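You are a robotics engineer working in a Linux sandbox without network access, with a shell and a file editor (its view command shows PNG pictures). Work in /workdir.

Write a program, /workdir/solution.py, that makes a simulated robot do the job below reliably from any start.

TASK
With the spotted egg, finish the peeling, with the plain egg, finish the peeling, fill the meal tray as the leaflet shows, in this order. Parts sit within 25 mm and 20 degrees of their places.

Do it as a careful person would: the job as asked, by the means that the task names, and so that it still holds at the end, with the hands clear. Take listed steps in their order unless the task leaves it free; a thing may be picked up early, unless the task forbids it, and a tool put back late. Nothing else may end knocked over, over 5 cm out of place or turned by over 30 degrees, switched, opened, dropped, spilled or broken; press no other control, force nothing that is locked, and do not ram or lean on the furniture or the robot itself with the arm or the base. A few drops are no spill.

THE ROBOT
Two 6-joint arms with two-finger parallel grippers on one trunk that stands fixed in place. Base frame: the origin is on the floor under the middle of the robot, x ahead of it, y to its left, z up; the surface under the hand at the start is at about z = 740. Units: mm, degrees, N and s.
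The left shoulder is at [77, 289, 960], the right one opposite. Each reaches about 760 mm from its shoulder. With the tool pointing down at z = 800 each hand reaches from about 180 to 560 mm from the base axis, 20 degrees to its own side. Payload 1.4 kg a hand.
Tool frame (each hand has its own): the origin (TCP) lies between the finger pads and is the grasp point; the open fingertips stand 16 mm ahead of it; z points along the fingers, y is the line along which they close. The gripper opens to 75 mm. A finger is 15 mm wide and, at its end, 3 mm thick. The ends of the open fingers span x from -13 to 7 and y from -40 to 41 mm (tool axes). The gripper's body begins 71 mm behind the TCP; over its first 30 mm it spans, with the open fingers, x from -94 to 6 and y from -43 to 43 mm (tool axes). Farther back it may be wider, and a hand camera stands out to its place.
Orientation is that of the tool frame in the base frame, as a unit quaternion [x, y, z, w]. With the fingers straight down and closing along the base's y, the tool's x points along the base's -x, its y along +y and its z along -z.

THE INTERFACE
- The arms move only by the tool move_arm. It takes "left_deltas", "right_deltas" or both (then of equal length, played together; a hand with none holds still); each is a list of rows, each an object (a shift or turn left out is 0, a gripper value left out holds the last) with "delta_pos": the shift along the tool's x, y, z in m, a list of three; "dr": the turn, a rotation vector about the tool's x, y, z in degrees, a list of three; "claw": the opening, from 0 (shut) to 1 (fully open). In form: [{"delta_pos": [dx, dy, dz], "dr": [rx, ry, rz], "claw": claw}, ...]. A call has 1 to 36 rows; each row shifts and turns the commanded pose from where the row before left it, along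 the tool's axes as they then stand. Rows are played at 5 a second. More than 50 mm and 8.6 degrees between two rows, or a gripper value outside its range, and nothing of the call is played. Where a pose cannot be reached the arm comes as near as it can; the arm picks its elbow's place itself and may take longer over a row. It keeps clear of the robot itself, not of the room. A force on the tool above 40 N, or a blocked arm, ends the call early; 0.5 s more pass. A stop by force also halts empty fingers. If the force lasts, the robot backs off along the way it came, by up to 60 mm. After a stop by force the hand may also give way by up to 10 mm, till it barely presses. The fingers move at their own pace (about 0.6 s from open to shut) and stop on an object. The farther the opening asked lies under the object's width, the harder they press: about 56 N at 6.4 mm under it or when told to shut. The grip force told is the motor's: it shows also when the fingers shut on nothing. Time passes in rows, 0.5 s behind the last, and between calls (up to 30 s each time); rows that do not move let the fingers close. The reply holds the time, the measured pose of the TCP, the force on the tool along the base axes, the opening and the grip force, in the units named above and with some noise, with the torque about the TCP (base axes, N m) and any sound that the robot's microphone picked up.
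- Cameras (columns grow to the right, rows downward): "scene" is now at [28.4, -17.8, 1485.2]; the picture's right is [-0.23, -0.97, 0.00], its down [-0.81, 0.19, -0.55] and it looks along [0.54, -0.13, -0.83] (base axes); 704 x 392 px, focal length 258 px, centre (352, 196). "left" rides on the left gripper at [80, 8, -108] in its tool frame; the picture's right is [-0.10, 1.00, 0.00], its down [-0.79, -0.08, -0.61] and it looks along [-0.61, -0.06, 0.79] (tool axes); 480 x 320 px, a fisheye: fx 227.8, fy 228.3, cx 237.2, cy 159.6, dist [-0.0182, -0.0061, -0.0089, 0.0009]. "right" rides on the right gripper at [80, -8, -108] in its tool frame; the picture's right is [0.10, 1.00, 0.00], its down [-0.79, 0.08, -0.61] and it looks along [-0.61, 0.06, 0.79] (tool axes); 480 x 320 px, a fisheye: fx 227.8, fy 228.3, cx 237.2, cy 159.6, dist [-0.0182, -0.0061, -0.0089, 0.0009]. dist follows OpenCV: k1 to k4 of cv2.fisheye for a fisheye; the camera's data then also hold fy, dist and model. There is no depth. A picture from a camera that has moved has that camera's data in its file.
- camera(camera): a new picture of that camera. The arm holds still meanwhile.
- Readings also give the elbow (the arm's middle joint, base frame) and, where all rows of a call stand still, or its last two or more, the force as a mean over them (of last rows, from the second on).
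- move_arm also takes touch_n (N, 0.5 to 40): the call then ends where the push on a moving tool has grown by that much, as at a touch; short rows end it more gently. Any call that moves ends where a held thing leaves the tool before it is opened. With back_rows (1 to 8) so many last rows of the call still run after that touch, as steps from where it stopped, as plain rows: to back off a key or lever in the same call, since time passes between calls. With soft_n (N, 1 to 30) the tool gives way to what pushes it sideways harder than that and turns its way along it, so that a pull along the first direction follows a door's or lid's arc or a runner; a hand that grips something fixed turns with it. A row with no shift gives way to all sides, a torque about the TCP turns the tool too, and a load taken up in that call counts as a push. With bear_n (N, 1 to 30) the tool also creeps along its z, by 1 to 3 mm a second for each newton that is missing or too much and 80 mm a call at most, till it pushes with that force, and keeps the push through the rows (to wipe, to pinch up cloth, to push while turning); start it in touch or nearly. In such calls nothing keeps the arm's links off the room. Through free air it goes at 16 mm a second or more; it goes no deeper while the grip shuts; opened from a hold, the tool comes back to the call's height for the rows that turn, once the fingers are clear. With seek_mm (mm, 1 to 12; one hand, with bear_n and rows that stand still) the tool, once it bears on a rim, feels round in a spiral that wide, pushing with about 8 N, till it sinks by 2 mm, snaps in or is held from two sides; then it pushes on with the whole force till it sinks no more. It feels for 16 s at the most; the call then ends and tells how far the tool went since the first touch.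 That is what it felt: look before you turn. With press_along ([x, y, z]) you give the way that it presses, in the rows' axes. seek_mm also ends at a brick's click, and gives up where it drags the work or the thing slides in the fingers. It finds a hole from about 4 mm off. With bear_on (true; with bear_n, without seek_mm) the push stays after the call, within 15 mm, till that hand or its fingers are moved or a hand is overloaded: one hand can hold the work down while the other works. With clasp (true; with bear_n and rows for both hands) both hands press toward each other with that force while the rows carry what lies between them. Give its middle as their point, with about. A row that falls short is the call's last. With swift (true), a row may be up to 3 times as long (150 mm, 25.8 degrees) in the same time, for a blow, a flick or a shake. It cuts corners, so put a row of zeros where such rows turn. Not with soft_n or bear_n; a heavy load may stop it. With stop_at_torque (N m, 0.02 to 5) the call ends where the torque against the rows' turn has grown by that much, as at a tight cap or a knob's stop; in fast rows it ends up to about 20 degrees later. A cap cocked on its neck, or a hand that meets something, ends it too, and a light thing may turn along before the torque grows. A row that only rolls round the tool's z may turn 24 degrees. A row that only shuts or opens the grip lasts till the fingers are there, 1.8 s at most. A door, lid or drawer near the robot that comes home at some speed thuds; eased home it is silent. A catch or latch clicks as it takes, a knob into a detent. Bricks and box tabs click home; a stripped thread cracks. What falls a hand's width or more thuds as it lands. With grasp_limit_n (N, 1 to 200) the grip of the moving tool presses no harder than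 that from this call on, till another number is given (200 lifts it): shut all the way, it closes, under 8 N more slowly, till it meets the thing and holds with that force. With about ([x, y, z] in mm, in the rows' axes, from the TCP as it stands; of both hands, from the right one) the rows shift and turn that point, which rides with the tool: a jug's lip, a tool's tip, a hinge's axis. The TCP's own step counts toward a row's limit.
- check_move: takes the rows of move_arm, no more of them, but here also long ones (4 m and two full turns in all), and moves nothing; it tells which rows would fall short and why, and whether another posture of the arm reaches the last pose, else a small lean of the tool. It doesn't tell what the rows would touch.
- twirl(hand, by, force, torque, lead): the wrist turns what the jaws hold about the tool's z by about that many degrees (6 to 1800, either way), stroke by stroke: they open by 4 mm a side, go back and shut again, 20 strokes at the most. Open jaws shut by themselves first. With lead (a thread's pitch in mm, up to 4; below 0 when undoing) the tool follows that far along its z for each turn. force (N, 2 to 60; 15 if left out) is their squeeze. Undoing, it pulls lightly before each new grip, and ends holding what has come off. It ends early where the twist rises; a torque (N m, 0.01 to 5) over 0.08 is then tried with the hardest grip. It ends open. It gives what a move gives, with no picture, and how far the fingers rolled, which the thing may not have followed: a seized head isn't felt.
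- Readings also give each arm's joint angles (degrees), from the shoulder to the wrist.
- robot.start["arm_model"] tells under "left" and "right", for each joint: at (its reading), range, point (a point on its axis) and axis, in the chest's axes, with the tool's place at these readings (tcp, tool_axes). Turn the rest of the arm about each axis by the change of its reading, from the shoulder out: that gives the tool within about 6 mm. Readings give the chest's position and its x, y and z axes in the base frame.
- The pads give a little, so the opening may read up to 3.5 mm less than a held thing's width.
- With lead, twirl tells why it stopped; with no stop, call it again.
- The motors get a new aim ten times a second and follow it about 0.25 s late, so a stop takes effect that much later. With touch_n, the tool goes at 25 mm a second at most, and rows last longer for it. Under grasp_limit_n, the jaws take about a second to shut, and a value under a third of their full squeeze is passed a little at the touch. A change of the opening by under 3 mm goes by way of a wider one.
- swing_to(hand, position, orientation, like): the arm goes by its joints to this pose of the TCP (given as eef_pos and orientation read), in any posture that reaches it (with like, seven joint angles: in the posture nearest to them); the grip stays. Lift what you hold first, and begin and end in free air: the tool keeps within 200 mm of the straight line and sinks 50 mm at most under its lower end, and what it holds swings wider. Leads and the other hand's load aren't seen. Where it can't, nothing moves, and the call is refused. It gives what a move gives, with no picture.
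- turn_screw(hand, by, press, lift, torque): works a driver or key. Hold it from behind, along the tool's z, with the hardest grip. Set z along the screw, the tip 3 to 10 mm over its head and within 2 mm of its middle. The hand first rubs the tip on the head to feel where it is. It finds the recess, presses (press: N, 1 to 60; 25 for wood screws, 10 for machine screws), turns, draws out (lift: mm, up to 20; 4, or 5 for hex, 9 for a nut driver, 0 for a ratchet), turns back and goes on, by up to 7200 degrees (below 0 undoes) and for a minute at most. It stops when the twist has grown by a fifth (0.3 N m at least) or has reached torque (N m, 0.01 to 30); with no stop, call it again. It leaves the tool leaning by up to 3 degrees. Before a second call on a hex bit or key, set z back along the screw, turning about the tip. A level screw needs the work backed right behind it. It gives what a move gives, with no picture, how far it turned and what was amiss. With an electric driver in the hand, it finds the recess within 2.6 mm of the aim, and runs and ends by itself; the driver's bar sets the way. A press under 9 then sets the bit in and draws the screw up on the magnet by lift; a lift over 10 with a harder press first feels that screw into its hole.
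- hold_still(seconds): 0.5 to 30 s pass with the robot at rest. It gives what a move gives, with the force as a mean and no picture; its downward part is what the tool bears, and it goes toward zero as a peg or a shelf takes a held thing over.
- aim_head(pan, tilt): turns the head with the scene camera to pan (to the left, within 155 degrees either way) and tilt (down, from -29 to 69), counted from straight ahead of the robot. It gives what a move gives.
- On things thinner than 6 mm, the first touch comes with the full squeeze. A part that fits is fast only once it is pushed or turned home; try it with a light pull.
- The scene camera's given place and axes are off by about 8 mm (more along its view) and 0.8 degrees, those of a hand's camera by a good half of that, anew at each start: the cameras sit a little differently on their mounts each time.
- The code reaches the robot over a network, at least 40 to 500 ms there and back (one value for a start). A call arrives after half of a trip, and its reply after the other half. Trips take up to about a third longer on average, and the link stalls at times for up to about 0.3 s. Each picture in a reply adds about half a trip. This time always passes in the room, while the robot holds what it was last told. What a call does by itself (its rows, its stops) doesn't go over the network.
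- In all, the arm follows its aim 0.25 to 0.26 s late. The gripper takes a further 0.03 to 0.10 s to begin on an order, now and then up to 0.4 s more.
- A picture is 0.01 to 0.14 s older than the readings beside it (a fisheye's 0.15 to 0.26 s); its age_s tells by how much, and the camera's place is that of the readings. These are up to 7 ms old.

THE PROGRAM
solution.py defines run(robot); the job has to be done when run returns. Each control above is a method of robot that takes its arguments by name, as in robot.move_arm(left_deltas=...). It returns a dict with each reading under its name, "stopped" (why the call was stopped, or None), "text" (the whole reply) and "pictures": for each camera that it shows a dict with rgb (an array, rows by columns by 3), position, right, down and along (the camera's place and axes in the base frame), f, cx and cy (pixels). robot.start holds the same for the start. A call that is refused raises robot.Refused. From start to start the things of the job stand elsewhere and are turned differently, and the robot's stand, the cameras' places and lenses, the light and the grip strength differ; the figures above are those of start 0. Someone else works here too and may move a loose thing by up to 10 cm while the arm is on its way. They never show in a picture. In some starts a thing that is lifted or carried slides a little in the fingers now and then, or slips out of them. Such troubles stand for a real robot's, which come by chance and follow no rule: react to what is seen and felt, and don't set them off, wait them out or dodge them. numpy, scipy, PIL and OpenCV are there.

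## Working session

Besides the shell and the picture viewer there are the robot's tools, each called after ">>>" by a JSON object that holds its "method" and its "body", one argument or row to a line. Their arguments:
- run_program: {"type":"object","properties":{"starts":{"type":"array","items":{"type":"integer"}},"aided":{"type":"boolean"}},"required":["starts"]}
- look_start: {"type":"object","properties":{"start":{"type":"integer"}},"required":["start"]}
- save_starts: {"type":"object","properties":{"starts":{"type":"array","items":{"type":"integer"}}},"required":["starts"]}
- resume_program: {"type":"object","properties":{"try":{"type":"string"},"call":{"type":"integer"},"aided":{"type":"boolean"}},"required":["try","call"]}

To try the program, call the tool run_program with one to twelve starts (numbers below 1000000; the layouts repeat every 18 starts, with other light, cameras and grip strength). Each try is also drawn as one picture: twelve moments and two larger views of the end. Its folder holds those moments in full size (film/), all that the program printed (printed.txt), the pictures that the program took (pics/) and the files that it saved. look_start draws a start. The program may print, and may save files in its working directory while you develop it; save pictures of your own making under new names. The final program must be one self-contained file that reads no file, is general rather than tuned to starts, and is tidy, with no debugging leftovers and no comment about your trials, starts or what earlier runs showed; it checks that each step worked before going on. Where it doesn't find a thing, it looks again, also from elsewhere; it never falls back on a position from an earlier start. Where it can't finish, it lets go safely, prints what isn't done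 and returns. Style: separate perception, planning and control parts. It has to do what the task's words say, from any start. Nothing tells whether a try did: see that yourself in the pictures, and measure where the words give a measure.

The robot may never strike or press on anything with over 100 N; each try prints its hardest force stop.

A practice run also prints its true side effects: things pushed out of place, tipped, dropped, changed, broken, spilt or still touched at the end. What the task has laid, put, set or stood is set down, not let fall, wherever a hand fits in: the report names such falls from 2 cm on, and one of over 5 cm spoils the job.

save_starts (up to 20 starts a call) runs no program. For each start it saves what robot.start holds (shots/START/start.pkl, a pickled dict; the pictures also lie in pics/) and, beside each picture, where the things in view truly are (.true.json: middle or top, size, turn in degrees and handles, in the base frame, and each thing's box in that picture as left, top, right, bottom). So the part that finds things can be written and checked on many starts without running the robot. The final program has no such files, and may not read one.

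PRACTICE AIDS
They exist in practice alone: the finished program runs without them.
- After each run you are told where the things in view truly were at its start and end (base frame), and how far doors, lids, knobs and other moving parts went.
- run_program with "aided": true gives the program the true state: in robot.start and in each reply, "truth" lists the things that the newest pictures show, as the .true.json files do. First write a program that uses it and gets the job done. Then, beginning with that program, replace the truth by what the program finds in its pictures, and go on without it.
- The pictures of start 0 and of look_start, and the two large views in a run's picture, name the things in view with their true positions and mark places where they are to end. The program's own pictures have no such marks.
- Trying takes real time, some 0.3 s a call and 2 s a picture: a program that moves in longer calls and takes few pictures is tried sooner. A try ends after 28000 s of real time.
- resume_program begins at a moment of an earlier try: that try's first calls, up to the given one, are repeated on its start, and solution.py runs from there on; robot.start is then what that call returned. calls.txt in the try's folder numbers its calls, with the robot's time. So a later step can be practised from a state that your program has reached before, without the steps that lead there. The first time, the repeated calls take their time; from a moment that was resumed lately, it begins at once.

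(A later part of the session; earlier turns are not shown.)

```bash
cd /workdir; cat src/c_planning.py | head -360
```

```text
# ======================================================================
# Planning
# ======================================================================

HOVER = 55.0            # how far the hand waits and looks above a grasp or a place
RELEASE_GAP = 2.0       # room that each finger needs to let go
SLACK = 2.5             # how much less room will do for a move that is under way
PINCHED = 100.0         # a move that costs this much is too tight to begin, though one that is under way goes on
PLATFORM_EDGE, PLATFORM_TOP = 180.0, 900.0


# ---------------------------------------------------------------- clearance

def hand_model():
    """Points on the hand (tool frame): x, y, z, how it moves with the half opening, room it needs."""
    sections = ((16, (-6, 0, 6), 3, 0), (10, (-9, 7), 4.5, 0), (4, (-13, -3, 7), 6, 0), (-3, (-18, 7), 8, 0),
                (-11, (-24, -8, 7), 10, 1), (-20, (-35, 7), 13, 1), (-30, (-48, -20, 7), 17, 2),
                (-41, (-70, -32, 7), 22, 2), (-52, (-92, -64, -36, -14, 7), 27, 4))
    fingers = [(x, side * y, z, side, room) for z, xs, thickness, room in sections
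               for x in xs for y in (0, thickness) for side in (1, -1)]
    body = [(x, y, z, 0, 5) for x in (-94, -60, -27, 6) for y in (-43, 0, 43) for z in (-60, -100)]
    camera_and_wrist = [(90, 0, -121, 0, 28), (45, 0, -110, 0, 22), (-44, 0, -166, 0, 60)]
    return np.array(fingers + body + camera_and_wrist, float)


HAND = hand_model()
FINGERTIPS = HAND[HAND[:, 2] >= 10]


def hand_points(model, tools, openings):
    return transform(tools, model[:, :3] + np.multiply.outer(np.divide(openings, 2), model[:, 3])[..., None] * Y)


def distance_to_things(things, points):
    """Distance to the nearest of the things. A food makes way for a light push, so reaching into one counts for less."""
    distance = np.full(points.shape[:-1], 99.0)
    for thing in things:
        radius = np.hypot(*thing.kind.half[:2])
        near = (abs(points - at(thing.pose)) < np.array([radius, radius, thing.kind.half[2]]) + 75).all(-1)
        gap = thing.distance(points[near])
        distance[near] = np.minimum(distance[near], gap if thing.kind in HOLLOWS else gap - gap.clip(-6, 0) * 5 / 6)
    return distance


def distance_to_room(table, points, top=True):
    """Distance to the robot's platform, the leaflet and the table top."""
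    distance = np.maximum(points[..., 0] - PLATFORM_EDGE, points[..., 2] - PLATFORM_TOP)
    if top:
        distance = np.minimum(distance, points[..., 2] - TABLE_Z)
    if table.leaflet is not None:
        local = transform(inverse(table.leaflet @ turn(Y, LEAFLET_LEAN)), points)
        outside = np.maximum(np.maximum(-local[..., 0], abs(local[..., 1]) - LEAFLET_WIDTH / 2), local[..., 2] - LEAFLET_LENGTH)
        distance = np.minimum(distance, outside - 8)
    return distance


def others(table, thing):
    return [other for other in table.things if other is not thing]


def hand_clearance(table, things, tools, openings, model=HAND):
    points = hand_points(model, tools, openings)
    return (np.minimum(distance_to_things(things, points), distance_to_room(table, points)) - model[:, 4]).min(-1)


def ring_round(kind, height):
    """Points round a food (its own frame) at a height above its underside."""
    inset = kind.edge - np.sqrt(kind.edge ** 2 - max(kind.edge - height, 0) ** 2)
    ring = rounded_rectangle(*(2 * (kind.half[:2] - inset)), kind.corner - inset, height - kind.half[2])
    return along_loop(ring, 11.0)[0]


def side_room(table, thing, poses):
    """Room beside a food that lies at each of these poses."""
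    ring = np.vstack([ring_round(thing.kind, height) for height in (8, thing.kind.half[2] + 2)])
    points = transform(levelled(poses), ring)
    things = others(table, thing)
    room = distance_to_things([other for other in things if other.kind not in HOLLOWS], points)
    for vessel in (other for other in things if other.kind in HOLLOWS):
        room = np.minimum(room, vessel.distance(points, floor=False))
    return room.min(-1)


def lifted(tools, height=HOVER):
    return shift(height * Z) @ tools


def raised(tools, height=HOVER):
    """The poses higher up in the plane of the fingers, in which the open hand comes and goes."""
    closing = tools[..., :3, 1]
    up = Z - closing * closing[..., 2:]
    return shift(height * up / up[..., 2:].clip(0.3)) @ tools


def shortfall(value, plenty, least, slack=0.0):
    """A cost that is 0 from `plenty` on and grows to 1 at `least`. Below that it is pinched for a `slack`, then endless."""
    cost = ramp(value, plenty, least) ** 2 + (value < least) * PINCHED * (1 + least - value)
    return np.where(value < least - slack, np.inf, cost)


def nearness(tools, pose):
    """1 for tool poses that lie over or under a pose and are turned like it, falling to 0 for others."""
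    return ramp(norm((at(tools) - at(pose))[..., :2]), 80, 10) * ramp(angle_between(tools, pose), 40, 0)


def habit_cost(arm, tools):
    """Cost for leaving the pose that the arm has, and for going back to one where it met a setback."""
    return 1.5 * (1 - nearness(tools, arm.pose)) + sum(2.5 * nearness(tools, pose) for pose in arm.shunned)


def posture_cost(arm, tools):
    """Cost of working at these poses: for slanting, and for coming near the end of the arm's reach."""
    lean, tilt = np.degrees(np.arcsin(tools[..., 2, :2].clip(-1, 1))).T * [[-1], [1]]
    margin = arm.reach_margin(tools, lifted, raised)
    return ((lean - 5) / 35) ** 2 + (tilt / 25) ** 2 + 3 * shortfall(margin, 18, 2, 1.5) + habit_cost(arm, tools)


def crowding_cost(table, thing, tools, widths, gaps, least):
    """Cost for the want of room when the hand comes down to these poses with its fingers
    `gaps` away from a thing, and closes on it."""
    around = others(table, thing)
    room = np.minimum(hand_clearance(table, around, tools, widths + 2 * gaps),
                      hand_clearance(table, around, tools, widths + gaps / 2, FINGERTIPS))
    free = room >= least - SLACK
    for height in (12, 30):
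        room[free] = np.minimum(room[free], hand_clearance(table, around, raised(tools[free], height), (widths + 2 * gaps)[free]))
    return 4 * shortfall(room, 7, least, SLACK)


# ---------------------------------------------------------------- grasps

@dataclass
class Grasps:
    """Ways of gripping one thing; each field has one entry for each way."""
    tool: np.ndarray
    width: np.ndarray
    gap: np.ndarray
    cost: np.ndarray

    def __getitem__(self, which):
        return Grasps(*(field[which] for field in vars(self).values()))

    def __add__(self, other):
        return Grasps(*map(np.concatenate, zip(vars(self).values(), vars(other).values())))


def width_along(kind, directions):
    """What the fingers must span to close on a food along these directions (its own frame)."""
    if kind in (EGG, TANGERINE):
        return norm(directions * kind.size)
    dx, dy, dz = abs(directions).T
    if kind is TUB:
        return kind.size[1] + 10 * dz
    square = np.hypot(dy, dz)
    return (kind.size[1] + 13 * dx) / square + (kind is TEMPEH) * kind.size[2] * dz


def either_way(*values):
    return sorted({0, *values, *np.negative(values)})


def tools_at(thing, closing, lean, tilt, overlap, offset=0.0, height=0.0):
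    """Tool poses whose fingertips reach `overlap` past a point of a thing, and the widths that they span.
    The point lies `offset` along the thing and `height` above its middle."""
    frame = levelled(thing.pose)
    tools = (frame @ shift(np.outer(offset, X) + np.outer(height, Z)) @ tool_attitude(closing, lean, tilt)
             @ shift(np.outer(overlap - FINGERTIP, Z) + np.outer(np.clip(overlap / 5, 0, 3), X)))
    return tools, width_along(thing.kind, (inverse(frame) @ tools)[:, :3, 1])


def with_gaps(tools, widths, costs):
    """Grasps with a generous and with a tight gap between the open fingers and the thing."""
    gaps = np.minimum(9, (FULL_OPENING - 2 - widths) / 2)
    grasps = Grasps(tools, widths, gaps, costs) + Grasps(tools, widths, np.minimum(gaps, 4.5), costs + 1)
    return grasps[grasps.gap > 4]


def grasps_for(thing, far=False):
    """Candidate grasps for carrying a food. Those for a `far` one reach farther, and will do for a short way."""
    kind = thing.kind
    closings = np.arange(0, 360, 15) if kind.period in (0, 360) else [90, 270]
    leans = np.r_[np.arange(-31, 48, 6), 50, 53] if not far else np.r_[np.arange(-31, 42, 6), np.arange(44, 54, 1.5)]
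    tilts = either_way(*{TEMPEH: (), TUB: (10, 20) if far else ()}.get(kind, (10, 20, 28)))
    heights = kind.half[2] - np.array([6.5, 4]) if kind in (TEMPEH, TUB) else [0]
    offsets = either_way(*{ROLL: (12, 24, 34, 42), TEMPEH: (10, 20)}.get(kind, ()))
    offsets = [offset for offset in offsets if far or abs(offset) < 0.21 * kind.size[0]]
    closing, lean, tilt, overlap, offset, height = combinations(closings, leans, tilts, [10, 6], offsets, heights)
    tools, widths = tools_at(thing, closing, lean, tilt, overlap, offset, height)
    lengthwise = abs(dot(tools[:, :3, 1], thing.pose[:3, 0])) * (kind.period > 0)
    return with_gaps(tools, widths, 40 * lengthwise ** 2 * (1 - lengthwise ** 2) + (offset / 22) ** 2
                     + ((10 - overlap) / 6) ** 2 + (height - heights[0]) / 3)


def scoops_for(table, roll):
    """Grasps of a far roll with the hand on its side and wide open, the lower finger at the roll's foot.
    That finger must get down to the floor, so it needs room over any rim before the roll."""
    closing, lean, tilt, offset = combinations(np.add.outer([90, 270], either_way(10)).ravel(), np.arange(-37, 44, 5),
                                               np.outer([-1, 1], [37, 42, 47, 52, 56]).ravel(), either_way(12, 24))
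    tools, widths = tools_at(roll, closing, lean, tilt, np.ones(len(lean)), offset, np.zeros(len(lean)))
    gaps = (FULL_OPENING - 3 - widths) / 2
    tools = tools @ shift(np.outer(np.sign(tools[:, 2, 1]) * (gaps - 1.5), Y))
    lowest = hand_points(FINGERTIPS, tools, widths + 2 * gaps)[..., 2].min(-1)
    tools = raised(tools, (at(roll.pose)[2] - ROLL.half[2] + 1.5 - lowest)[:, None])
    scoops = Grasps(tools, widths, gaps, (offset / 12) ** 2 + (wrap(closing, 90) / 6) ** 2 + ramp(abs(tilt), 42, 56))
    scoops = scoops[np.maximum(*(reach_margin(hand, tools) for hand in SIDE)) > -10]
    rims = [vessel for vessel in table.vessels if not vessel.covers(at(roll.pose))]
    room = distance_to_things(rims, hand_points(HAND, scoops.tool, scoops.width + 2 * scoops.gap)).min(-1)
    return replace(scoops, cost=scoops.cost + 4 * shortfall(room, 14, 6, SLACK))


def far_grasps(table, thing):
    grasps = grasps_for(thing, far=True)
    return grasps + scoops_for(table, thing) if thing.kind is ROLL else grasps


def is_scoop(tool):
    return abs(tool[2, 1]) > 0.55


def centred(holds):
    """Poses in the tool's frame, moved to the middle between the fingers."""
    return shift(-at(holds) * Y) @ holds


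def gripped(thing, tool):
    """The pose of a thing in the tool's frame, once the closing fingers have squared and centred it."""
    skew = wrap(yaw_of(tool @ turn(Z, 90)) - 90 - yaw_of(thing.pose), 180) * (thing.kind.period == 180)
    return centred(inverse(nudged(tool, np.r_[0, 0, 0, -skew * Z])) @ thing.pose)


def is_close(A, B, looks):
    """Whether what a hand sees from one pose still holds at another; after some looks, less will do."""
    return norm(at(A) - at(B)) < 18 + 6 * looks and angle_between(A, B) < 14 + 3 * looks


def feasible_grasps(table, arm, thing, grasps, batch=250):
    """Those grasps that the arm can take, with their whole cost, in batches from the cheapest on."""
    fingertips = hand_points(np.array([[0, 4, FINGERTIP, 1], [0, -4, FINGERTIP, -1]]), grasps.tool, grasps.width)
    costs = grasps.cost + posture_cost(arm, grasps.tool) + litter_at(table, fingertips, 16).sum(-1) / 50
    grasps = replace(grasps, cost=costs)[np.argsort(costs)[:np.isfinite(costs).sum()]]
    for first in range(0, len(grasps.cost), batch):
        some = grasps[first:first + batch]
        least = some.cost[0]
        some.cost = some.cost + crowding_cost(table, thing, some.tool, some.width, some.gap, 1.0)
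        clear = hand_clearance(table, [thing], some.tool, some.width + 2 * some.gap) > 0
        yield least, some[np.isfinite(some.cost) & clear]


# ---------------------------------------------------------------- places

@dataclass
class Places:
    """Poses in which a thing may be laid down, and what each costs."""
    pose: np.ndarray
    cost: np.ndarray
    play: float = RELEASE_GAP   # room that the hand needs there on each side


def with_slants(kind, poses, costs, fine=False):
    """Places at these level poses, with the slants at which a kind may be let go; if `fine`, with more of them."""
    rolls = {EGG: np.arange(-180, 180, 12), ROLL: either_way(8, 15, 24), TANGERINE: either_way(12), TEMPEH: either_way(7)}
    pitches = {EGG: either_way(9), TANGERINE: either_way(12)}.get(kind, either_way(4, 8) if fine else [0])
    which, roll, pitch = combinations(np.flatnonzero(np.isfinite(costs)), rolls.get(kind, [0]), pitches)
    per_roll, per_pitch = {EGG: (0, 1 / 9), TANGERINE: (1 / 12, 1 / 9), ROLL: (1 / 12, 1 / 4)}.get(kind, (1 / 6, 1 / 4))
    return Places(poses[which] @ turn(Y, pitch) @ turn(X, roll), costs[which] + (per_roll * roll) ** 2 + (per_pitch * pitch) ** 2)


def places_near(table, thing, target, hand, fine=False):
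    """The target and those poses near it that will do as well; unless `fine`, only a few of them."""
    kind = thing.kind
    yaws = np.arange(0, 360, 15) if not kind.period else np.add.outer(np.arange(0, 360, kind.period), either_way(4, 8)).ravel()
    inward = np.outer([6, 12], unit((arm_base(hand) - at(target)) * [1, 1, 0]))
    moves = np.vstack([inward, transform(attitude(target), np.stack(combinations(*[either_way(2.5, 5, 8)] * 2, [0]), -1))])
    move, yaw = combinations(np.arange(len(moves)), yaws)
    poses = shift(moves[move]) @ target @ turn(Z, yaw)
    twins = [replace(food, pose=meal_place(table, food)) for food in others(table, thing) if food.kind is kind]
    left_for_twin = distance_to_things(twins, transform(poses, ring_round(kind, kind.half[2]))).min(-1)
    costs = ((norm(moves[move]) / 9) ** 2 + (wrap(yaw, kind.period or 15) / (4 if kind is EGG else 7)) ** 2
             + 3 * shortfall(side_room(table, thing, poses), 4, -1, SLACK) + 4 * ramp(left_for_twin, 10, 0) ** 2)
    aside = costs.reshape(len(moves), -1)[len(inward):]
    aside[aside.argsort(0).argsort(0) >= (25 if fine else 1)] = np.inf
    return with_slants(kind, poses, costs, fine)


def meal_place(table, thing):
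    """Where the leaflet puts a food."""
    x, y, yaw = next(row[2:] for row in MEAL if row[0] == thing.name)
    pose = table.tray.pose @ level([x, y, 0], yaw)
    return level(table.at_rest(thing.kind, at(pose)), yaw_of(pose))


def is_served(table, food, distance, angle):
    """Whether a food lies in its compartment, and within a distance and an angle of the leaflet's place."""
    if food.pose is None or table.tray.pose is None:
        return False
    place = meal_place(table, food)
    turned = wrap(yaw_of(food.pose) - yaw_of(place), 180) * (food.kind.period > 0)
    foot = transform(inverse(table.tray.pose) @ levelled(food.pose), ring_round(food.kind, 8))
    inside = hollow_distance(TRAY, foot, False).max() < (9 if food.kind is TUB else 5)
    return inside and norm(at(food.pose) - at(place)) < distance and abs(turned) < angle


def release_opening(table, thing, tool, width):
    """How wide the fingers may open to let go without pushing what stands beside them."""
    openings = np.minimum(width + 2 * np.arange(RELEASE_GAP, 8), FULL_OPENING)
    room = hand_clearance(table, others(table, thing), np.stack([tool] * len(openings)), openings)
    return openings[room >= min(1.5, room[0] - 0.3)].max()


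@dataclass
class Move:
    """A way for one arm to grip a thing and to lay it down."""
    arm: object
    grasp: Grasps
    place: np.ndarray       # the tool's pose when the thing is down
    cost: float


def best_place(table, arm, thing, grasps, places, bound=np.inf):
    """The cheapest move with one of these grasps to one of these places, if it costs less than `bound`."""
    move = None
    for some in np.array_split(np.argsort(grasps.cost), 1 + len(grasps.cost) * len(places.cost) // 30000):
        grasp, place = combinations(some, np.arange(len(places.cost)))
        holds = inverse(centred(inverse(grasps.tool) @ thing.pose))
        cost = grasps.cost[grasp] + places.cost[place]
        worthwhile = (cost < bound) & (dot(places.pose[place, 2, :3], holds[grasp, :3, 2]) < -0.45)
        grasp, place, cost = grasp[worthwhile], place[worthwhile], cost[worthwhile]
        tools = places.pose[place] @ holds[grasp]
        cost = cost + posture_cost(arm, tools)
        for batch in np.array_split(np.argsort(cost), 1 + len(cost) // 300):
            batch = batch[cost[batch] < bound]
            if not len(batch):
                break
            total = cost[batch] + crowding_cost(table, thing, tools[batch], grasps.width[grasp[batch]], places.play, -1.0)
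            if total.min() < bound:
                best = batch[total.argmin()]
                move, bound = Move(arm, grasps[grasp[best]], tools[best], total.min()), total.min() - 0.2
    return move


def plan_move(table, arm, thing, grasps, places, bound=np.inf):
    """The cheapest move of a thing from where it lies to one of the places, or None."""
    move = None
    for least, some in feasible_grasps(table, arm, thing, grasps):
        if not len(places.cost) or least + places.cost.min() >= bound:
            break
        move = best_place(table, arm, thing, some, places, bound) or move
        bound = bound if move is None else move.cost - 0.3
    return move


def cheapest(arms, plan):
    """The cheapest of the moves that plan(arm, bound) gives, or None."""
    best = None
    for arm in arms:
        best = plan(arm, PINCHED if best is None else best.cost) or best
    return best
```

```bash
cd /workdir; cat src/c_planning.py | tail -n +361
```

```text
def free_places(table, thing, positions, yaws, cost_of, most=120):
    """The cheapest level poses among these at which a food can lie by itself outside the tray, and their costs."""
    positions = np.array([table.at_rest(thing.kind, position) for position in positions.reshape(-1, 3)
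                          if not table.tray.covers(position) and (thing.kind is EGG or not table.dish.covers(position))])
    which, yaw = combinations(np.arange(len(positions)), yaws)
    poses = level(positions[which], yaw)
    around = distance_to_room(table, transform(poses, ring_round(thing.kind, 8)), top=False).min(-1)
    on_bare_table = at(poses)[:, 2] < TABLE_Z + thing.kind.half[2] + 1
    cost = 3 * shortfall(np.minimum(side_room(table, thing, poses), around), 35, 4) + 3 * thing.peeled * on_bare_table
    poses, cost = poses[np.isfinite(cost)], cost[np.isfinite(cost)]
    cost = cost + cost_of(poses)
    keep = np.argsort(cost)[:min(most, np.isfinite(cost).sum())]
    return poses[keep], cost[keep]


def relay_places(table, arms, thing, target):
    """Free places at which one of the arms could grip a thing in the way that its target calls for."""
    grasps = grasps_for(thing)
    lowest = (hand_points(HAND, grasps.tool, grasps.width + 18)[..., 2] - HAND[:, 4]).min(-1)
    grasps = grasps[lowest > at(thing.pose)[2] - thing.kind.half[2] + 1.5]
    last = cheapest(arms, lambda arm, bound: best_place(
        table, arm, thing, grasps, places_near(table, thing, target, arm.hand), bound))
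    if last is None:
        return None
    hold = inverse(levelled(thing.pose)) @ last.grasp.tool

    def cost_of(poses):
        cost = posture_cost(last.arm, poses @ hold) + norm(at(poses) - at(thing.pose)) / 150
        cost[norm((at(poses) - arm_base(last.arm.hand))[:, :2]) > 520] += 3
        some = np.argsort(cost)[:1500]
        crowding = np.full(len(cost), np.inf)
        crowding[some] = crowding_cost(table, thing, poses[some] @ hold, np.full(len(some), last.grasp.width), 9.0, 1.0)
        return cost + crowding

    positions = ground_grid(np.array([470.0, -60, 0]), (190, 450), 35)
    return with_slants(thing.kind, *free_places(table, thing, positions, yaw_of(thing.pose) + np.arange(0, 360, 20), cost_of))


def spare_places(table, thing):
    """Free places within easy reach, not far from a held thing; also such a little higher, in case the fingertips stick out."""
    def cost_of(poses):
        return norm(at(poses) - at(thing.pose)) / 110 + 4 * ramp(strain(thing.kind, poses), 500, 650)

    yaws = yaw_of(thing.pose) + np.arange(-60, 61, 20)
    poses, costs = free_places(table, thing, ground_grid(at(thing.pose), 308, 28), yaws, cost_of, 400)
    which, height = combinations(np.arange(len(costs)), [0, 7, 14])
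    return with_slants(thing.kind, lifted(poses[which], height[:, None]), costs[which] + 2 * height, True)


# ---------------------------------------------------------------- far things

TUG = 30.0      # how far a vessel may be drawn to make room behind it


def strain(kind, poses):
    """How hard a thing is to reach: its distance from the handier arm, and more if a long one lies crosswise."""
    def for_hand(hand):
        across = np.sin(np.radians(yaw_of(poses) - azimuth(hand, at(poses)))) ** 2
        return norm((at(poses) - arm_base(hand))[..., :2]) + 120 * across * (kind.period == 180)

    return np.minimum(*map(for_hand, SIDE))


def distance_out(thing):
    """How far a thing lies from the nearer arm."""
    return min(norm((at(thing.pose) - arm_base(hand))[:2]) for hand in SIDE)


def wall_before(table, thing):
    """The tray or the dish if a thing lies just behind it, where the fingers find little room; else None."""
    return next((vessel for vessel in (table.tray, table.dish)
                 if 0 < gap_to(vessel, at(thing.pose)) < 100 and at(vessel.pose)[0] < at(thing.pose)[0]), None)


def nearer_roll_first(table):
    """The rolls are alike, so let the first be the one that is easier to reach; it may lie in the other's way."""
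    rolls = [food for food in table.things if food.kind is ROLL]
    for roll, pose in zip(rolls, sorted((roll.pose for roll in rolls), key=lambda pose: strain(ROLL, pose))):
        roll.pose = pose


def nearer_places(table, thing):
    """Free places not far off at which a far thing would be easier to grip."""
    def cost_of(poses):
        gain = strain(thing.kind, thing.pose) - strain(thing.kind, poses)
        return 10 * shortfall(gain, 170, 15) + norm(at(poses) - at(thing.pose)) / 120

    yaws = yaw_of(thing.pose) + np.arange(-80, 81, 20)
    return with_slants(thing.kind, *free_places(table, thing, ground_grid(at(thing.pose), 330, 26), yaws, cost_of, 700))


def pressing_poses(arm, thing):
    """Tool poses that lay the shut fingers flat on top of a thing, and their costs."""
    offset, heading, pitch, roll, past = combinations(
        either_way(*{ROLL: (20, 36), TEMPEH: (18,)}.get(thing.kind, ())), either_way(10, 20),
        np.arange(36, 70, 4), [-90, -75, 75, 90], [30, 24, 18, 12, 6])
    points = transform(thing.pose, np.outer(offset, X)) + (thing.kind.half[2] + 25) * Z
    yaw = azimuth(arm.hand, points) + heading
    tools = (level(points, yaw) @ shift(np.outer(past, X)) @ tool_attitude(90, pitch) @ turn(Z, roll) @ shift(-FINGERTIP * Z))
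    for _ in range(5):
        gaps = thing.distance(hand_points(HAND[HAND[:, 2] > -20], tools, np.zeros(len(tools)))).min(-1)
        tools = shift(-np.outer(gaps, Z)) @ tools
    costs = (3 * shortfall(arm.reach_margin(tools), 8, 1.5) + (heading / 20) ** 2 + (offset / 30) ** 2
             + ((30 - past) / 11) ** 2 + abs(abs(roll) - 90) / 40 + abs(pitch - 52) / 30 + 2 * habit_cost(arm, tools))
    best = np.argsort(costs)[:min(400, np.isfinite(costs).sum())]
    return tools[best], costs[best]


def plan_draw(table, thing, arm, bound):
    """The move that presses the fingers on a far thing and draws it nearer, short of the others; or None."""
    def crowding(tools):
        return 4 * shortfall(hand_clearance(table, others(table, thing), lifted(tools, -3), np.zeros(len(tools))), 10, 1)

    tools, costs = pressing_poses(arm, thing)
    if not len(tools):
        return None
    costs, move = costs + crowding(tools), None
    aside, length = combinations(either_way(20, 40, 60, 80), [15, 26, 38, 50])
    strokes = shift(-length[:, None] * turn(Z, azimuth(arm.hand, at(thing.pose)) + aside)[:, :3, 0])
    gains = strain(thing.kind, thing.pose) - strain(thing.kind, strokes @ thing.pose)
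    least_room = min(2, side_room(table, thing, thing.pose[None])[0] - 0.2)
    worth = 8 * shortfall(gains, 50, 2) + 4 * shortfall(side_room(table, thing, strokes @ thing.pose), 25, least_room)
    for k in np.argsort(worth):
        if worth[k] + costs.min() >= bound:
            break
        total = worth[k] + costs + crowding(strokes[k] @ tools)
        if total.min() < bound:
            tool, bound = tools[total.argmin()], total.min()
            move = Move(arm, Grasps(tool, 0.0, 0.0, bound), strokes[k] @ tool, bound)
    return move


def plan_tug(table, vessel, arm, bound):
    """The move that dips the shut fingers into a vessel and draws it nearer by its wall; or None."""
    ahead, aside, closing, lean = combinations(np.arange(10, 140, 5), either_way(12, 24), [45, 90, 135], [0, 12, 24])
    tips = np.c_[at(vessel.pose)[0] - ahead, at(vessel.pose)[1] + aside, np.full(len(ahead), TABLE_Z + 12)]
    tools, shut = shift(tips) @ tool_attitude(closing, lean) @ shift(-FINGERTIP * Z), np.zeros(len(ahead))
    steps = np.arange(6, 22, 2)
    touching = np.array([hand_clearance(table, [vessel], shift(-step * X) @ tools, shut) < 0 for step in steps])
    costs = (4 * shortfall(hand_clearance(table, table.things, tools, shut), 8, 4, SLACK) + posture_cost(arm, tools)
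             + (aside / 15) ** 2 + 3 * ramp(ahead, 80, 0) + np.where(touching.any(0), 0, np.inf))
    best = costs.argmin()
    around = [thing for thing in others(table, vessel) if thing not in table.contents(vessel)]
    rim = transform(shift(-TUG * X) @ vessel.pose, ring_round(vessel.kind, vessel.kind.half[2]))
    if costs[best] >= bound or distance_to_things(around, rim).min() < -1:
        return None
    end = shift(-(steps[touching[:, best].argmax()] + TUG) * X) @ tools[best]
    return Move(arm, Grasps(tools[best], 0.0, 0.0, costs[best]), end, costs[best])


# ---------------------------------------------------------------- peeling

# A piece of shell comes off when something has slid some way over it: the pads do that on the
# flanks, and the floor of the dish on the underside and the blunt end.

RUB_FROM, RUB_TO = 3.0, 16.0    # how far the fingertips reach past the egg's middle before and after a rub
SCOUR_SWAY = 9.0                # how far an egg is drawn over the floor to each side


def off_flanks(egg, tools):
    """Angle between the line along which the fingers close and the line through an egg's flanks."""
    return np.degrees(np.arccos(abs(tools[:, :3, 1] @ egg.pose[:3, 1]).clip(0, 1)))


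def plan_rub(table, arm, egg, bound=np.inf):
    """The move whose grasp is the lower end of a stroke down an egg's flanks; or None."""
    closing, lean, tilt = combinations(np.add.outer([90, 270], either_way(8)).ravel(), np.arange(-22, 27, 4), either_way(5))
    tools, widths = tools_at(egg, closing, lean, tilt, np.full(len(lean), RUB_TO - 1))
    costs = (wrap(closing, 90) / 6) ** 2 + (lean / 14) ** 2 + (tilt / 5) ** 2 + shortfall(-off_flanks(egg, tools), -15, -34)
    best = min((some[some.cost.argmin()] for _, some in feasible_grasps(table, arm, egg, with_gaps(tools, widths, costs))
                if len(some.cost)), key=lambda grasp: grasp.cost, default=None)
    return Move(arm, best, best.tool, best.cost) if best is not None and best.cost < bound else None


def side_grasps(egg):
    """Grasps across an egg with the camera over its blunt end; best with the pads on its flanks,
    where they can't catch another piece."""
    closing, lean, tilt, overlap = combinations([90], np.arange(-34, 54, 6), either_way(6, 12, 18, 26), [9, 6])
    tools, widths = tools_at(egg, closing, lean, tilt, overlap)
    return with_gaps(tools, widths, np.minimum(off_flanks(egg, tools) / 11, 3) ** 2 + (overlap < 9))


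def places_in_dish(table, arm, egg, cost_of):
    """The cheapest free level poses for an egg in the dish, and their costs.
    `cost_of` gets the poses and how far each lies beyond the middle of the dish."""
    outward = unit((at(table.dish.pose) - arm_base(arm.hand)) * [1, 1, 0])
    grid = transform(table.dish.pose, ground_grid(np.zeros(3), DISH.half[:2] - 38, 11).reshape(-1, 3))
    yaws = yaw_of(egg.pose) + np.arange(-180, 180, 20)
    return free_places(table, egg, grid, yaws, lambda poses: (
        cost_of(poses, dot(at(poses) - at(table.dish.pose), outward)) + abs(wrap(yaw_of(poses) - yaw_of(egg.pose))) / 90), 150)


def resting_places(table, arm, egg):
    """Clean places on the near side of the dish where an egg lies with its flanks level and with room all round,
    and from which the hand can tip it onto its blunt end."""
    tipping = tool_attitude(90, -28) @ shift(-7 * Z)

    def cost_of(poses, beyond):
        beside = transform(poses, np.array([[42.0, 0, 0], [-42, 0, 0], [0, 36, 0], [0, -36, 0]]))
        room = distance_to_things(others(table, egg), beside + 5 * Z).min(-1)
        return (litter_at(table, at(poses), 26) / 25 + litter_at(table, beside, 14).sum(-1) / 100
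                + 4 * ramp(room, 12, -6) ** 2 + ((beyond + 22) / 22) ** 2 + np.minimum(posture_cost(arm, poses @ tipping), 12))

    poses, costs = places_in_dish(table, arm, egg, cost_of)
    which, roll, pitch = combinations(np.arange(len(costs)), np.arange(-180, 180, 10), either_way(8))
    return Places(poses[which] @ turn(Y, pitch) @ turn(X, roll), costs[which] + (pitch / 7) ** 2
                  + np.minimum((wrap(roll, 180) / 9) ** 2, 9 + abs(wrap(roll, 180)) / 10) + 5 * (abs(roll) > 90))


def scouring_places(table, arm, egg, piece):
    """Clean places on the far side of the dish where an egg would touch the floor with a piece of its shell."""
    def cost_of(poses, beyond):
        return litter_at(table, at(poses), 24) / 40 + 16 * ramp(beyond, 60, -20) ** 2 + norm(at(poses) - at(egg.pose)) / 60

    poses, costs = places_in_dish(table, arm, egg, cost_of)
    roll_now = np.degrees(np.arctan2(egg.pose[2, 1], egg.pose[2, 2]))
    rolls, pitches = (roll_now + np.array(either_way(12)), [-68, -73, -78]) if piece == CAP else (either_way(12, 24), either_way(11, 22))
    which, roll, pitch = combinations(np.arange(len(costs)), rolls, pitches)
    poses = poses[which] @ turn(Y, pitch) @ turn(X, roll)
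    poses[:, 2, 3] += norm(poses[:, 2, :3] * EGG.half) - EGG.half[2]
    off_floor = np.degrees(np.arccos(np.clip(poses[:, 2, :3] @ (X if piece == CAP else Z), -1, 1)))
    costs = costs[which] + 4 * shortfall(-off_floor, -12, -26 if piece == CAP else -31)
    return Places(poses[np.isfinite(costs)], costs[np.isfinite(costs)], SCOUR_SWAY)


# ---------------------------------------------------------------- paths

UPRIGHT = 999   # in place of a pull: the way leads through an upright pose near the arm's base


def parking(hand):
    """A tool pose beside the work, out of the way of the other arm and of the scene camera."""
    return shift([260, 470 * SIDE[hand], 980]) @ tool_attitude(90 + 35 * SIDE[hand])


def viewpoint(arm, thing, bound):
    """The move to a pose from which a hand's camera overlooks a thing; None if the arm has none."""
    heading, lean, distance = combinations(np.arange(-60, 61, 20), [5, 15, 25, 40], [250, 220, 290, 330, 400])
    tools = tool_attitude(azimuth(arm.hand, at(thing.pose)) + 90 + heading, lean)
    tools = shift(at(thing.pose)) @ tools @ shift(-CAMERA_IN_TOOL - np.outer(distance, unit(np.array([-0.35, 0, 0.94]))))
    costs = (3 * shortfall(arm.reach_margin(tools), 25, 5) + abs(lean - 15) / 20 + 8 * ramp(distance, 250, 410)
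             + abs(heading) / 50 + 2 * habit_cost(arm, tools))
    return Move(arm, None, tools[costs.argmin()], costs.min()) if costs.min() < bound else None


def waypoint(hand, tool):
    """A tool pose as azimuth, radius, height, closing direction against the azimuth, tilt and lean."""
    closing, tilt, lean = Rotation.from_matrix((tool @ turn(Y, 180))[:3, :3]).as_euler('ZXY', degrees=True)
    swing, offset = azimuth(hand, at(tool)), at(tool) - arm_base(hand)
    return np.array([swing, norm(offset[:2]), at(tool)[2], wrap(closing - swing), tilt, -lean])


def pose_at(hand, waypoints):
    swing, radius, z, closing, tilt, lean = waypoints.T
    position = np.c_[radius * np.cos(np.radians(swing)), radius * np.sin(np.radians(swing)), z] + arm_base(hand) * [1, 1, 0]
    return shift(position) @ tool_attitude(swing + closing + 90, lean, tilt)


def lookouts(hand):
    """Tool poses from which a hand's camera sees wide stretches of the table."""
    return pose_at(hand, np.array([[swing * SIDE[hand], 370, 965, 0, 0, 8] for swing in (5, -35)], float))


def eased(length):
    """Shares of a leg for its rows, starting and ending softly; `length` is in full-speed rows."""
    share = np.linspace(0, 1, 2 + int(1.5 * length))[1:]
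    return share * share * (3 - 2 * share)


def straight(start, goal, pace):
    """Rows along a straight line, of at most `pace` mm each."""
    step = step_between(start, goal)
    return nudged(start, np.outer(eased(max(norm(step[:3]) / pace, norm(step[3:]) / min(7, pace / 3))), step))


def arc(hand, start, goal, pull, pace):
    """Rows that swing round the arm's base from one waypoint to another, drawn in by `pull` half way."""
    def poses(share):
        return pose_at(hand, start + np.outer(share, goal - start) - np.outer(np.sin(np.pi * share) * pull, np.eye(6)[1]))

    probe = poses(np.linspace(0, 1, 21))
    fastest = max(norm(np.diff(at(probe), axis=0)).max() / pace, angle_between(probe[:-1], probe[1:]).max() / min(7.5, pace / 5))
    return poses(eased(20 * fastest))


def plan_path(table, arm, goal, opening, load=None):
    """Rows from the arm's pose to a goal, over the things between, and no higher than need be.
    `load` is the thing in the hand."""
    things = others(table, load)
    pace, wanted = (45, 22) if load is None else (30, 13)

    def clearance(tools):
        room = hand_clearance(table, things, tools, np.full(len(tools), opening))
        if load is not None:
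            points = np.vstack([ring_round(load.kind, height) for height in (1, 8, load.kind.half[2])])
            points = transform(tools @ inverse(arm.pose) @ levelled(load.pose), points)
            room = np.minimum(room, np.minimum(distance_to_things(things, points), distance_to_room(table, points)).min(-1))
        return room

    first, last = waypoint(arm.hand, arm.pose), waypoint(arm.hand, goal)
    ends = np.stack([arm.pose, goal])
    end_room, spare = clearance(ends), min(5.0, arm.reach_margin(ends).min()) - 0.5
    options = []
    for rise, pull in sorted(zip(*combinations([0, 15, 35, 65, 110, 170], [0, 40, 100, 180, UPRIGHT])), key=lambda o: o[0] + o[1] / 4):
        a, b = (np.r_[end[:2], max(end[2], min(first[2], last[2]) + rise), end[3:]] for end in (first, last))
        upright = np.array([(a[0] + b[0]) / 2, 450, max(a[2], b[2]), 0, 0, 10])
        across = [(a, upright, 0), (upright, b, 0)] if pull == UPRIGHT else [(a, b, pull)]
        rows = np.vstack([arc(arm.hand, *leg, pace) for leg in ((first, a, 0), *across, (b, last, 0))
                          if norm(leg[1] - leg[0]) > 0.01] or [goal[None]])
        needed = np.min(end_room[:, None] - 2 + 0.15 * norm(at(rows) - at(ends)[:, None]), 0).clip(max=wanted)
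        lack = max(0, np.max(needed - clearance(rows))) + 3 * max(0, spare - arm.reach_margin(rows).min())
        if lack == 0:
            return rows
        options.append((lack, len(options), rows))
    return min(options)[2]
```

```bash
cd /workdir; cat src/d_control.py; cat runs/039_start89/trace.txt | cut -c1-260 | head -60
```

```text
# ======================================================================
# Control
# ======================================================================

OUTWARD_DRIFT = 0.35                                    # of the hand, for each mm that its command lies below it
GAUGE_DOUBT = np.array([2.2, 0.8, 0.8])                 # of a measured height and tilt
JOINT_DOUBT = np.array([4.0, 0.5, 1.0, 1.5, 0.7, 2.0])  # of the arm's height and of the joints' readings


class Setback(Exception):
    """A step did not go as planned; the job looks again and retries."""
    tries_used = 1


class Lost(Setback):
    """A thing is not where it was thought to be."""
    reason = 'is not where it was expected'

    def __init__(self, thing):
        super().__init__(f'the {thing.name} {self.reason}')
        self.thing = thing


class Missed(Lost):
    """The closing fingers did not find a thing, and may have pushed it."""
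    reason = 'was not between the fingers'


class Stuck(Lost):
    """No move can be planned with a thing where it is thought to be; another look seldom helps."""
    reason = 'leaves no way to go on'
    tries_used = 7


def require(*things):
    for thing in things:
        if thing.pose is None:
            raise Lost(thing)


class Arm:
    """One arm with its gripper and camera. Its poses are true ones: the readings with their errors added."""

    def __init__(self, robot, hand):
        self.robot, self.hand = robot, hand
        self.gaugings = []              # errors in height and tilt measured on vessels, each with its joint slopes
        self.joint_errors = np.zeros(6)
        self.unexplained = np.zeros(3)  # what those leave of the error that was measured last
        self.mounts = []                # measured errors of the camera's place on the hand
        self.shunned = []               # poses at which the present step met a setback
        self.tint = TABLE_TINT
        self._take(robot.start)
        self.command = self.measured_at = self.reading
        self.trim = np.zeros(6)         # what the command must be ahead of the pose, for sag and friction

    def _take(self, reply):
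        self.reading = shift(reply[self.hand + '_eef_pos'])
        self.reading[:3, :3] = Rotation.from_quat(reply[self.hand + '_orientation']).as_matrix()
        self.opening = reply[self.hand + '_opening']

    def bias(self, tools):
        """The step from tool poses as they are read to the true ones."""
        away = norm(at(tools) - at(self.measured_at)) + 5 * angle_between(tools, self.measured_at)
        error = joint_slopes(self.hand, tools) @ self.joint_errors + np.multiply.outer(ramp(away, 700, 80), self.unexplained)
        return error @ np.eye(6)[2:5]

    def correct(self, step, gauged):
        """Take note of a measured error of the tool's pose; one `gauged` on a vessel also tells of the joints."""
        slopes, error = joint_slopes(self.hand, self.reading), step_between(self.reading, nudged(self.pose, step))[2:5]
        if gauged:
            self.gaugings.append(np.c_[slopes, error] / GAUGE_DOUBT[:, None])
            rows = np.vstack([*self.gaugings, np.c_[np.diag(1 / JOINT_DOUBT), np.zeros(6)]])
            self.joint_errors = np.linalg.lstsq(rows[:, :-1], rows[:, -1], rcond=None)[0]
        self.unexplained, self.measured_at = error - slopes @ self.joint_errors, self.reading

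    @property
    def pose(self):
        return nudged(self.reading, self.bias(self.reading))

    @property
    def aim(self):
        """The pose that the arm was last told to take."""
        untrimmed = nudged(self.command, -self.trim)
        return nudged(untrimmed, self.bias(untrimmed))

    def as_read(self, tools):
        return nudged(tools, -self.bias(nudged(tools, -self.bias(tools))))

    def reach_margin(self, tools, *changes):
        """The least margin of tool poses, and of those that the changes make of them."""
        tools = nudged(tools, -self.bias(tools))
        return np.min([reach_margin(self.hand, poses) for poses in (tools, *(change(tools) for change in changes))], 0)

    def _within_reach(self, commands):
        inward = unit((arm_base(self.hand) - at(commands)) * [1, 1, 0])
        for _ in range(25):
            commands = shift(inward * (joints(self.hand, commands)[1] < 0.3)[:, None]) @ commands
        return commands

    def _play(self, commands, opening=None, **options):
        """Send a row for each commanded pose."""
        rows, before = [], self.command
        for command in commands:
            step = step_between(np.eye(4), inverse(before) @ command)
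            count = int(max(norm(step[:3]) / 49, norm(step[3:]) / 8.4)) + 1
            for pose in nudged(np.eye(4), np.outer(np.arange(count), step / count)):
                rows.append({'delta_pos': (pose[:3, :3].T @ step[:3] / count / 1000).tolist(), 'dr': (step[3:] / count).tolist()})
            before = command
        if opening is not None:
            rows[0]['claw'] = float(np.clip(opening / FULL_OPENING, 0, 1))
        for first in range(0, len(rows), 36):
            try:
                reply = self.robot.move_arm(**{self.hand + '_deltas': rows[first:first + 36]}, **options)
            except self.robot.Refused as refusal:
                raise Setback(f'a move of the {self.hand} arm was refused: {refusal}') from refusal
            self._take(reply)
            if reply['stopped'] or 'out of reach' in reply['text']:
                self.command, self.trim = self.reading, np.zeros(6)
                raise Setback(f"the {self.hand} arm stopped: {reply['stopped'] or 'out of reach'}")
        self.command = commands[-1]

    def follow(self, path, opening=None):
        self._play(self._within_reach(nudged(self.as_read(path), self.trim)), opening)

    def fly(self, path, sag, opening=None):
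        """Follow a long path. The command begins as far above it as the arm now hangs, and ends `sag` above it."""
        lag = max(at(self.command)[2] - at(self.reading)[2] - sag, 0)
        self.trim = np.r_[sag * Z, 0, 0, 0]
        self.follow(lifted(path, np.linspace(lag, 0, len(path))[:, None]), opening)

    def take_up_slack(self):
        """Carry the present lag of the arm over to the moves that follow."""
        self.trim = step_between(self.reading, self.command)

    def go(self, goal, pace, opening=None):
        """Go straight to a pose."""
        self.follow(straight(self.aim, goal, pace), opening)

    def settle(self, goal, tolerance=1.3, axes=(1, 1, 1)):
        """Correct the command until the tool is at a pose, along the given base axes."""
        for _ in range(3):
            miss = step_between(self.pose, goal) * np.r_[axes, 1, 1, 1]
            if norm(miss[:3]) < tolerance:
                return
            self.trim = (self.trim + 0.9 * miss).clip([-14] * 3 + [-4] * 3, [14] * 3 + [4] * 3)
            self.go(goal, 8)

    def rise(self, height):
        """Lift the hand straight up by about a height, however far it hangs behind."""
        goal = lifted(self.pose, height)
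        self.go(goal, 10)
        short = at(goal)[2] - at(self.pose)[2]
        if short > 12:
            self.go(lifted(goal, short), 10)

    def come_over(self, goal, height, above, opening=None):
        """Come to rest exactly at above(goal, height), from somewhat higher up."""
        self.take_up_slack()
        now = at(self.pose)[2] - at(goal)[2]
        if norm(at(above(goal, now)) - at(self.pose)) > 3 or angle_between(self.pose, goal) > 3:
            self.go(above(goal, max(now, height)), 15, opening)
        self.go(above(goal, height), 15, opening)
        self.settle(above(goal, height), 2.0, (1, 1, 0))

    def come_down(self, goal):
        """Bring the open hand down on a pose from just above it."""
        self.take_up_slack()
        start = raised(goal, at(self.pose)[2] - at(goal)[2])
        if norm(at(start) - at(self.pose)) > 1.5:
            self.go(start, 8)
            self.settle(start, 1.5, (1, 1, 0))
        self.go(goal, 9)

    def set_fingers(self, opening, rows=3):
        self._play([self.command] * rows, opening)

    def grip(self, force):
        self._play([self.command] * 2, 0, grasp_limit_n=force)
        self.wait_for_fingers()

    def wait_for_fingers(self):
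        for _ in range(5):
            before = self.opening
            self._play([self.command] * 2)
            if abs(self.opening - before) < 0.6:
                return

    def _pressing(self, pose, depth):
        """The aim with which the tool presses straight down at a pose. The soft joints
        give way outward under a load, so that aim lies inward as well as below."""
        inward = unit((arm_base(self.hand) - at(pose)) * [1, 1, 0])
        return shift(depth * (OUTWARD_DRIFT * inward - Z)) @ pose

    def stroke_down(self, length, enough):
        """Push the hand down step by step, for a length or until `enough()`; returns how far it went."""
        start, gone, depth = self.pose, 0.0, 5.0
        while gone < length and depth < 36 and not enough():
            depth += 4
            self.go(self._pressing(lifted(start, -gone), depth), 6)
            gone, depth = at(start)[2] - at(self.pose)[2], depth + gone - (at(start)[2] - at(self.pose)[2])
        self.go(self.pose, 12)
        return gone

    def rest_on_floor(self, pose, depth):
        """Lower the hand at a pose until it stays behind a command that lies a depth below it."""
        for _ in range(3):
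            height = at(self.pose)[2]
            self.go(lifted(pose, height - at(pose)[2] - depth), 8)
            if at(self.pose)[2] > height - depth / 3:
                return

    def scoop(self, pose, depth, opening):
        """Rest the lower finger on the floor at a pose, and work it under what lies before it:
        the fingers close step by step to an opening, and the hand follows them down."""
        self.rest_on_floor(pose, depth)
        for narrower in np.linspace(self.opening, opening, 5)[1:]:
            self.go(lifted(self.aim, abs(pose[2, 1]) * (narrower - self.opening) / 2), 2, narrower)

    def scour(self, pose, depth, sway):
        """Press what is held on the floor at a pose, and draw it to and fro along the closing line."""
        self.take_up_slack()
        pressed, across = self._pressing(pose, depth), sway * unit(pose[:3, 1] * [1, 1, 0])
        for side in (0, 1, -1, 1, -1, 0):
            self.go(shift(side * across) @ pressed, 12)
        self.go(pose, 12)

    def draw(self, start, end, depth):
        """Press the fingers on something at one pose, draw them to another and lift them."""
        self.take_up_slack()
        self.go(lifted(start, 12), 12)
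        self.settle(lifted(start, 12), 2.0)
        self.take_up_slack()
        self.go(self._pressing(start, depth), 8)
        self.go(self._pressing(end, depth), 7)
        self.go(lifted(self.pose), 15)

    def look(self):
        """A view of the hand's camera once it is steady, with the hand itself marked as hidden."""
        for _ in range(4):
            before = self.reading
            self._play([self.command])
            if norm(step_between(before, self.reading) * [1, 1, 1, 3, 3, 3]) < 2.5:
                break
        picture = self.robot.camera(camera=self.hand)['pictures'][self.hand]
        view = View(picture, camera_pose(picture), self.tint)
        self.tint = view.tint
        mount = inverse(self.reading) @ view.pose
        if len(self.mounts) < 5 and self.opening > FULL_OPENING - 1.5:
            error = mount_error(view, self.reading)
            if error is not None:
                self.mounts.append(step_between(mount, inverse(self.reading) @ nudged(view.pose, error)))
        view.pose = self.pose @ nudged(mount, np.median(self.mounts or [np.zeros(6)], 0))
        hide_hand(view, self.pose, self.opening)
        return view
  3 t4 survey cpu3.8 dish(-12,-4,0;1) tray(-11,1,0;0) plat(-10,3,0;-0) firs(-7,3,-0;-1) seco(-10,1,-0;-1) tub(-7,3,0;0) spot(-9,-2,0;12)~-4 plai(-9,0,0;20)~-4 temp(-8,2,0;-1) tang(-8,4,0;0) leaflet [742.4  17.3   0. ]
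  3 t4 plan cpu0.0 None
  6 t15 look#0 r[492, -68, 875](r490 c0 l18 t0) bias [ 1.8  1.6 -3. ] by [ 1.8  1.6 -3. ] tray(0,-3,0;3) cpu0.8
  6 t15 plan cpu1.1 5.9 r[505, -476, 767](r478 c23 l5 t-9) -> r[513, 0, 770](r543 c55 l5 t-18) gap9
  9 t22 look#1 r[507, -464, 826](r476 c22 l6 t-10) bias [ 0.8 -1.5 -4.1] by [ 0.4 -0.8 -1.4] plat(-7,4,0;3) firs(2,2,-0;3) cpu0.6
 14 t30 look#2 r[512, -471, 794](r483 c26 l4 t-10) bias [ 0.3 -1.7 -4.4] by [-0.  -0.2 -0.4] plat(-6,4,0;3) firs(3,2,-0;3) cpu0.3
 15 t32 down r[513, -475, 769](r485 c26 l4 t-9) miss [-1.2  1.1  2.2  0.   0.2 -0.1]
 18 t38 grip 15 r[514, -476, 765](r486 c27 l5 t-9) opening 36.3 force 13.0
 23 t49 look#3 r[511, -2, 811](r540 c55 l4 t-17) bias [ 0.2  2.6 -3.3] by [-3.2  0.1 -0.2] tray(11,-3,0;3) held firs(8,-5,-1;2) [ 1.5 -0.8  1.7  0.2  0.6  0.7] cpu0.6
 30 t61 let go 47.5
 32 t62 look#4 r[507, -3, 829](r536 c56 l5 t-18) bias [ 0.6  2.7 -3.4] by [-0.   0.1 -0.1] tray(10,-4,0;3) firs(7,-5,-1;4) cpu0.8
 32 t62 SERVED first roll [  -0.9   -2.3 -178.7]
 32 t62 plan cpu0.2 None
 32 t62 plan cpu6.0 4.4 r[700, -37, 767](r691 c-121 l11 t-9) -> r[478, -1, 770](r514 c53 l11 t-10) gap9
 32 t62 relay cpu7.1 840
 32 t62 plan cpu0.1 None
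 32 t62 plan cpu0.0 None
 35 t76 look#5 r[616, -70, 855](r601 c0 l39 t0) bias [ 9.1  2.4 -2.6] by [2.3 0.5 0.9] tray(4,-8,0;3) seco(5,1,-0;2) cpu0.9
 35 t76 plan cpu0.2 None
 35 t76 plan cpu7.0 4.8 r[713, -44, 763](r700 c62 l17 t0) -> r[475, -6, 766](r508 c53 l17 t0) gap9
 35 t76 relay cpu8.1 840
 35 t76 plan cpu0.1 None
 35 t76 plan cpu0.7 None
 35 t76 plan cpu2.3 1.9 r[464, -58, 768](r470 c-30 l12 t0) -> r[422, -58, 768](r435 c-33 l12 t0) gap0
 38 t94 look#6 r[462, -60, 822](r468 c-30 l12 t0) bias [-0.7  1.8 -3.5] by [-1.5 -0.2 -0.4] tray(-1,-0,0;3) firs(-3,-2,-1;3) cpu0.7
 45 t109 drew [-42.   0.   0.] [3.1 3.4 8.5] [-30.1   0.9   4.4]
 47 t110 look#7 r[427, -50, 826](r444 c-34 l13 t0) bias [ 0.2  2.  -3.3] by [ 0.3 -0.1  0.1] tray(0,-2,0;3) firs(-3,-3,-1;2) cpu0.6
 47 t110 DRAWN tray True [517.  -51.3 753. ] -91.35578403036314
 47 t110 plan cpu0.2 None
 47 t110 plan cpu5.2 4.0 l[713, -43, 763](r737 c111 l5 t0) -> l[450, 7, 767](r487 c-54 l5 t0) gap9
 47 t110 relay cpu6.3 840
 47 t110 plan cpu0.1 None
 47 t110 plan cpu0.0 None
 50 t121 look#8 r[626, -71, 852](r611 c0 l39 t0) bias [ 8.3  2.4 -2.6] by [0.9 0.2 0.5] tray(4,-10,0;2) seco(5,1,-0;2) cpu0.9
 50 t121 plan cpu0.2 None
 50 t121 plan cpu5.0 4.1 l[713, -38, 763](r735 c-68 l4 t0) -> l[455, 0, 767](r495 c-54 l5 t0) gap9
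 50 t121 relay cpu6.1 840
 50 t121 plan cpu0.1 None
 50 t121 plan cpu1.2 18.4 r[713, -50, 780](r699 c63 l38 t-42) -> r[597, -349, 775](r539 c29 l38 t-26) gap18
 53 t136 look#9 r[663, -43, 834](r655 c61 l37 t-41) bias [11.8  2.4 -2.1] by [0.8 0.  0. ] seco(11,2,-0;1) cpu0.2
 57 t142 look#10 r[694, -47, 813](r682 c61 l43 t-42) bias [12.5  2.2 -2. ] by [ 0.4 -0.   0. ] seco(11,0,-0;2) cpu0.2
 59 t146 down r[720, -49, 779](r706 c63 l43 t-41) miss [ 0.4  2.1 -0.3  0.1  0.5  0.4]
 60 t148 rested r[731, -46, 779](r717 c61 l45 t-44) miss [10.9  5.7 -0.3  1.7 -2.4  0.7] aim [-10.9  -5.7 -30. ]
 64 t156 scooped r[740, -46, 774](r726 c60 l47 t-47) miss [20.7  5.4 -5.6  2.3 -6.1  0.6] aim [-20.7  -5.4 -37.2] 42.4
 66 t160 grip 30 r[738, -46, 767](r723 c61 l46 t-46) opening 35.1 force 25.5
 71 t171 look#11 r[591, -346, 815](r532 c30 l41 t-26) bias [11.4  1.1 -3.7] by [2.6 0.  0. ] temp(3,-3,0;2) held seco(4,-2,0;2) [ 0.4  0.1 -1.7  0.9  2.7  0.5] cpu1.1
 74 t176 look#12 r[615, -302, 815](r554 c45 l43 t-31) bias [15.3  1.4 -3.2] by [ 3.3  0.1 -0. ] tray(-3,0,0;3) temp(7,-1,0;3) held seco(5,1,3;2) same cpu2.3
 77 t183 look#13 r[617, -297, 814](r557 c25 l44 t-26) bias [12.3  1.9 -3.7] by [-2.1  0.3 -0.1] tray(-5,-6,0;3) temp(6,-2,0;3) held seco(4,0,0;1) same cpu0.8
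 83 t194 let go 50.5
 85 t195 look#14 r[623, -272, 834](r563 c20 l47 t-27) bias [11.8  2.5 -3.5] by [-1.1  0.2  0.2] tray(-4,-8,0;2) seco(5,1,-0;2) cpu0.6
 85 t195 plan cpu0.9 7.1 r[625, -310, 770](r564 c25 l29 t0) -> r[432, -28, 769](r460 c42 l29 t0) gap9
 89 t202 look#15 r[631, -307, 836](r570 c25 l29 t-1) bias [ 7.4  0.7 -3.2] by [ 1.3 -0.1 -0.1] plat(6,-3,0;2) tray(-8,-9,0;3) seco(5,2,-0;3) cpu1.2
 95 t211 look#16 r[625, -308, 787](r565 c25 l29 t0) bias [ 7.4  0.5 -3.2] by [ 0.3 -0.1 -0. ] plat(6,-1,0;3) tray(-10,-4,0;3) seco(3,3,-0;3) cpu0.8
 97 t215 down r[625, -307, 776](r564 c25 l29 t0) miss [ 2.2  0.1  6.3  0.1 -0.2 -0.1]
100 t220 grip 15 r[621, -308, 767](r561 c25 l28 t0) opening 36.8 force 11.0
105 t231 look#17 r[424, -33, 817](r451 c42 l27 t0) bias [ 3.6  1.2 -2.6] by [-1.  -0.7 -0.2] tray(6,-2,0;3) firs(4,-2,-1;3) held seco(3,-4,-1;4) [ 0.1 -0.2  0.4 -0.1 -2.3  0. ] cpu0.7
108 t235 look#18 r[437, -27, 814](r465 c42 l25 t0) bias [ 2.9  1.2 -2.6] by [-0.3  0.  -0. ] tray(7,-3,0;3) firs(5,-3,-1;3) held seco(4,-5,-2;3) [-0.  -0.1 -0.2 -0.   0.1  0.3] cpu0.7
115 t247 let go 42.3
117 t248 look#19 r[445, -25, 826](r473 c43 l28 t-1) bias [ 3.6  1.2 -2.5] by [ 0. -0.  0.] tray(7,-4,0;3) seco(4,-6,-1;4) firs(6,-4,-1;3) cpu0.7
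117 t248 SERVED second roll [   1.2   -0.1 -179.3]
```

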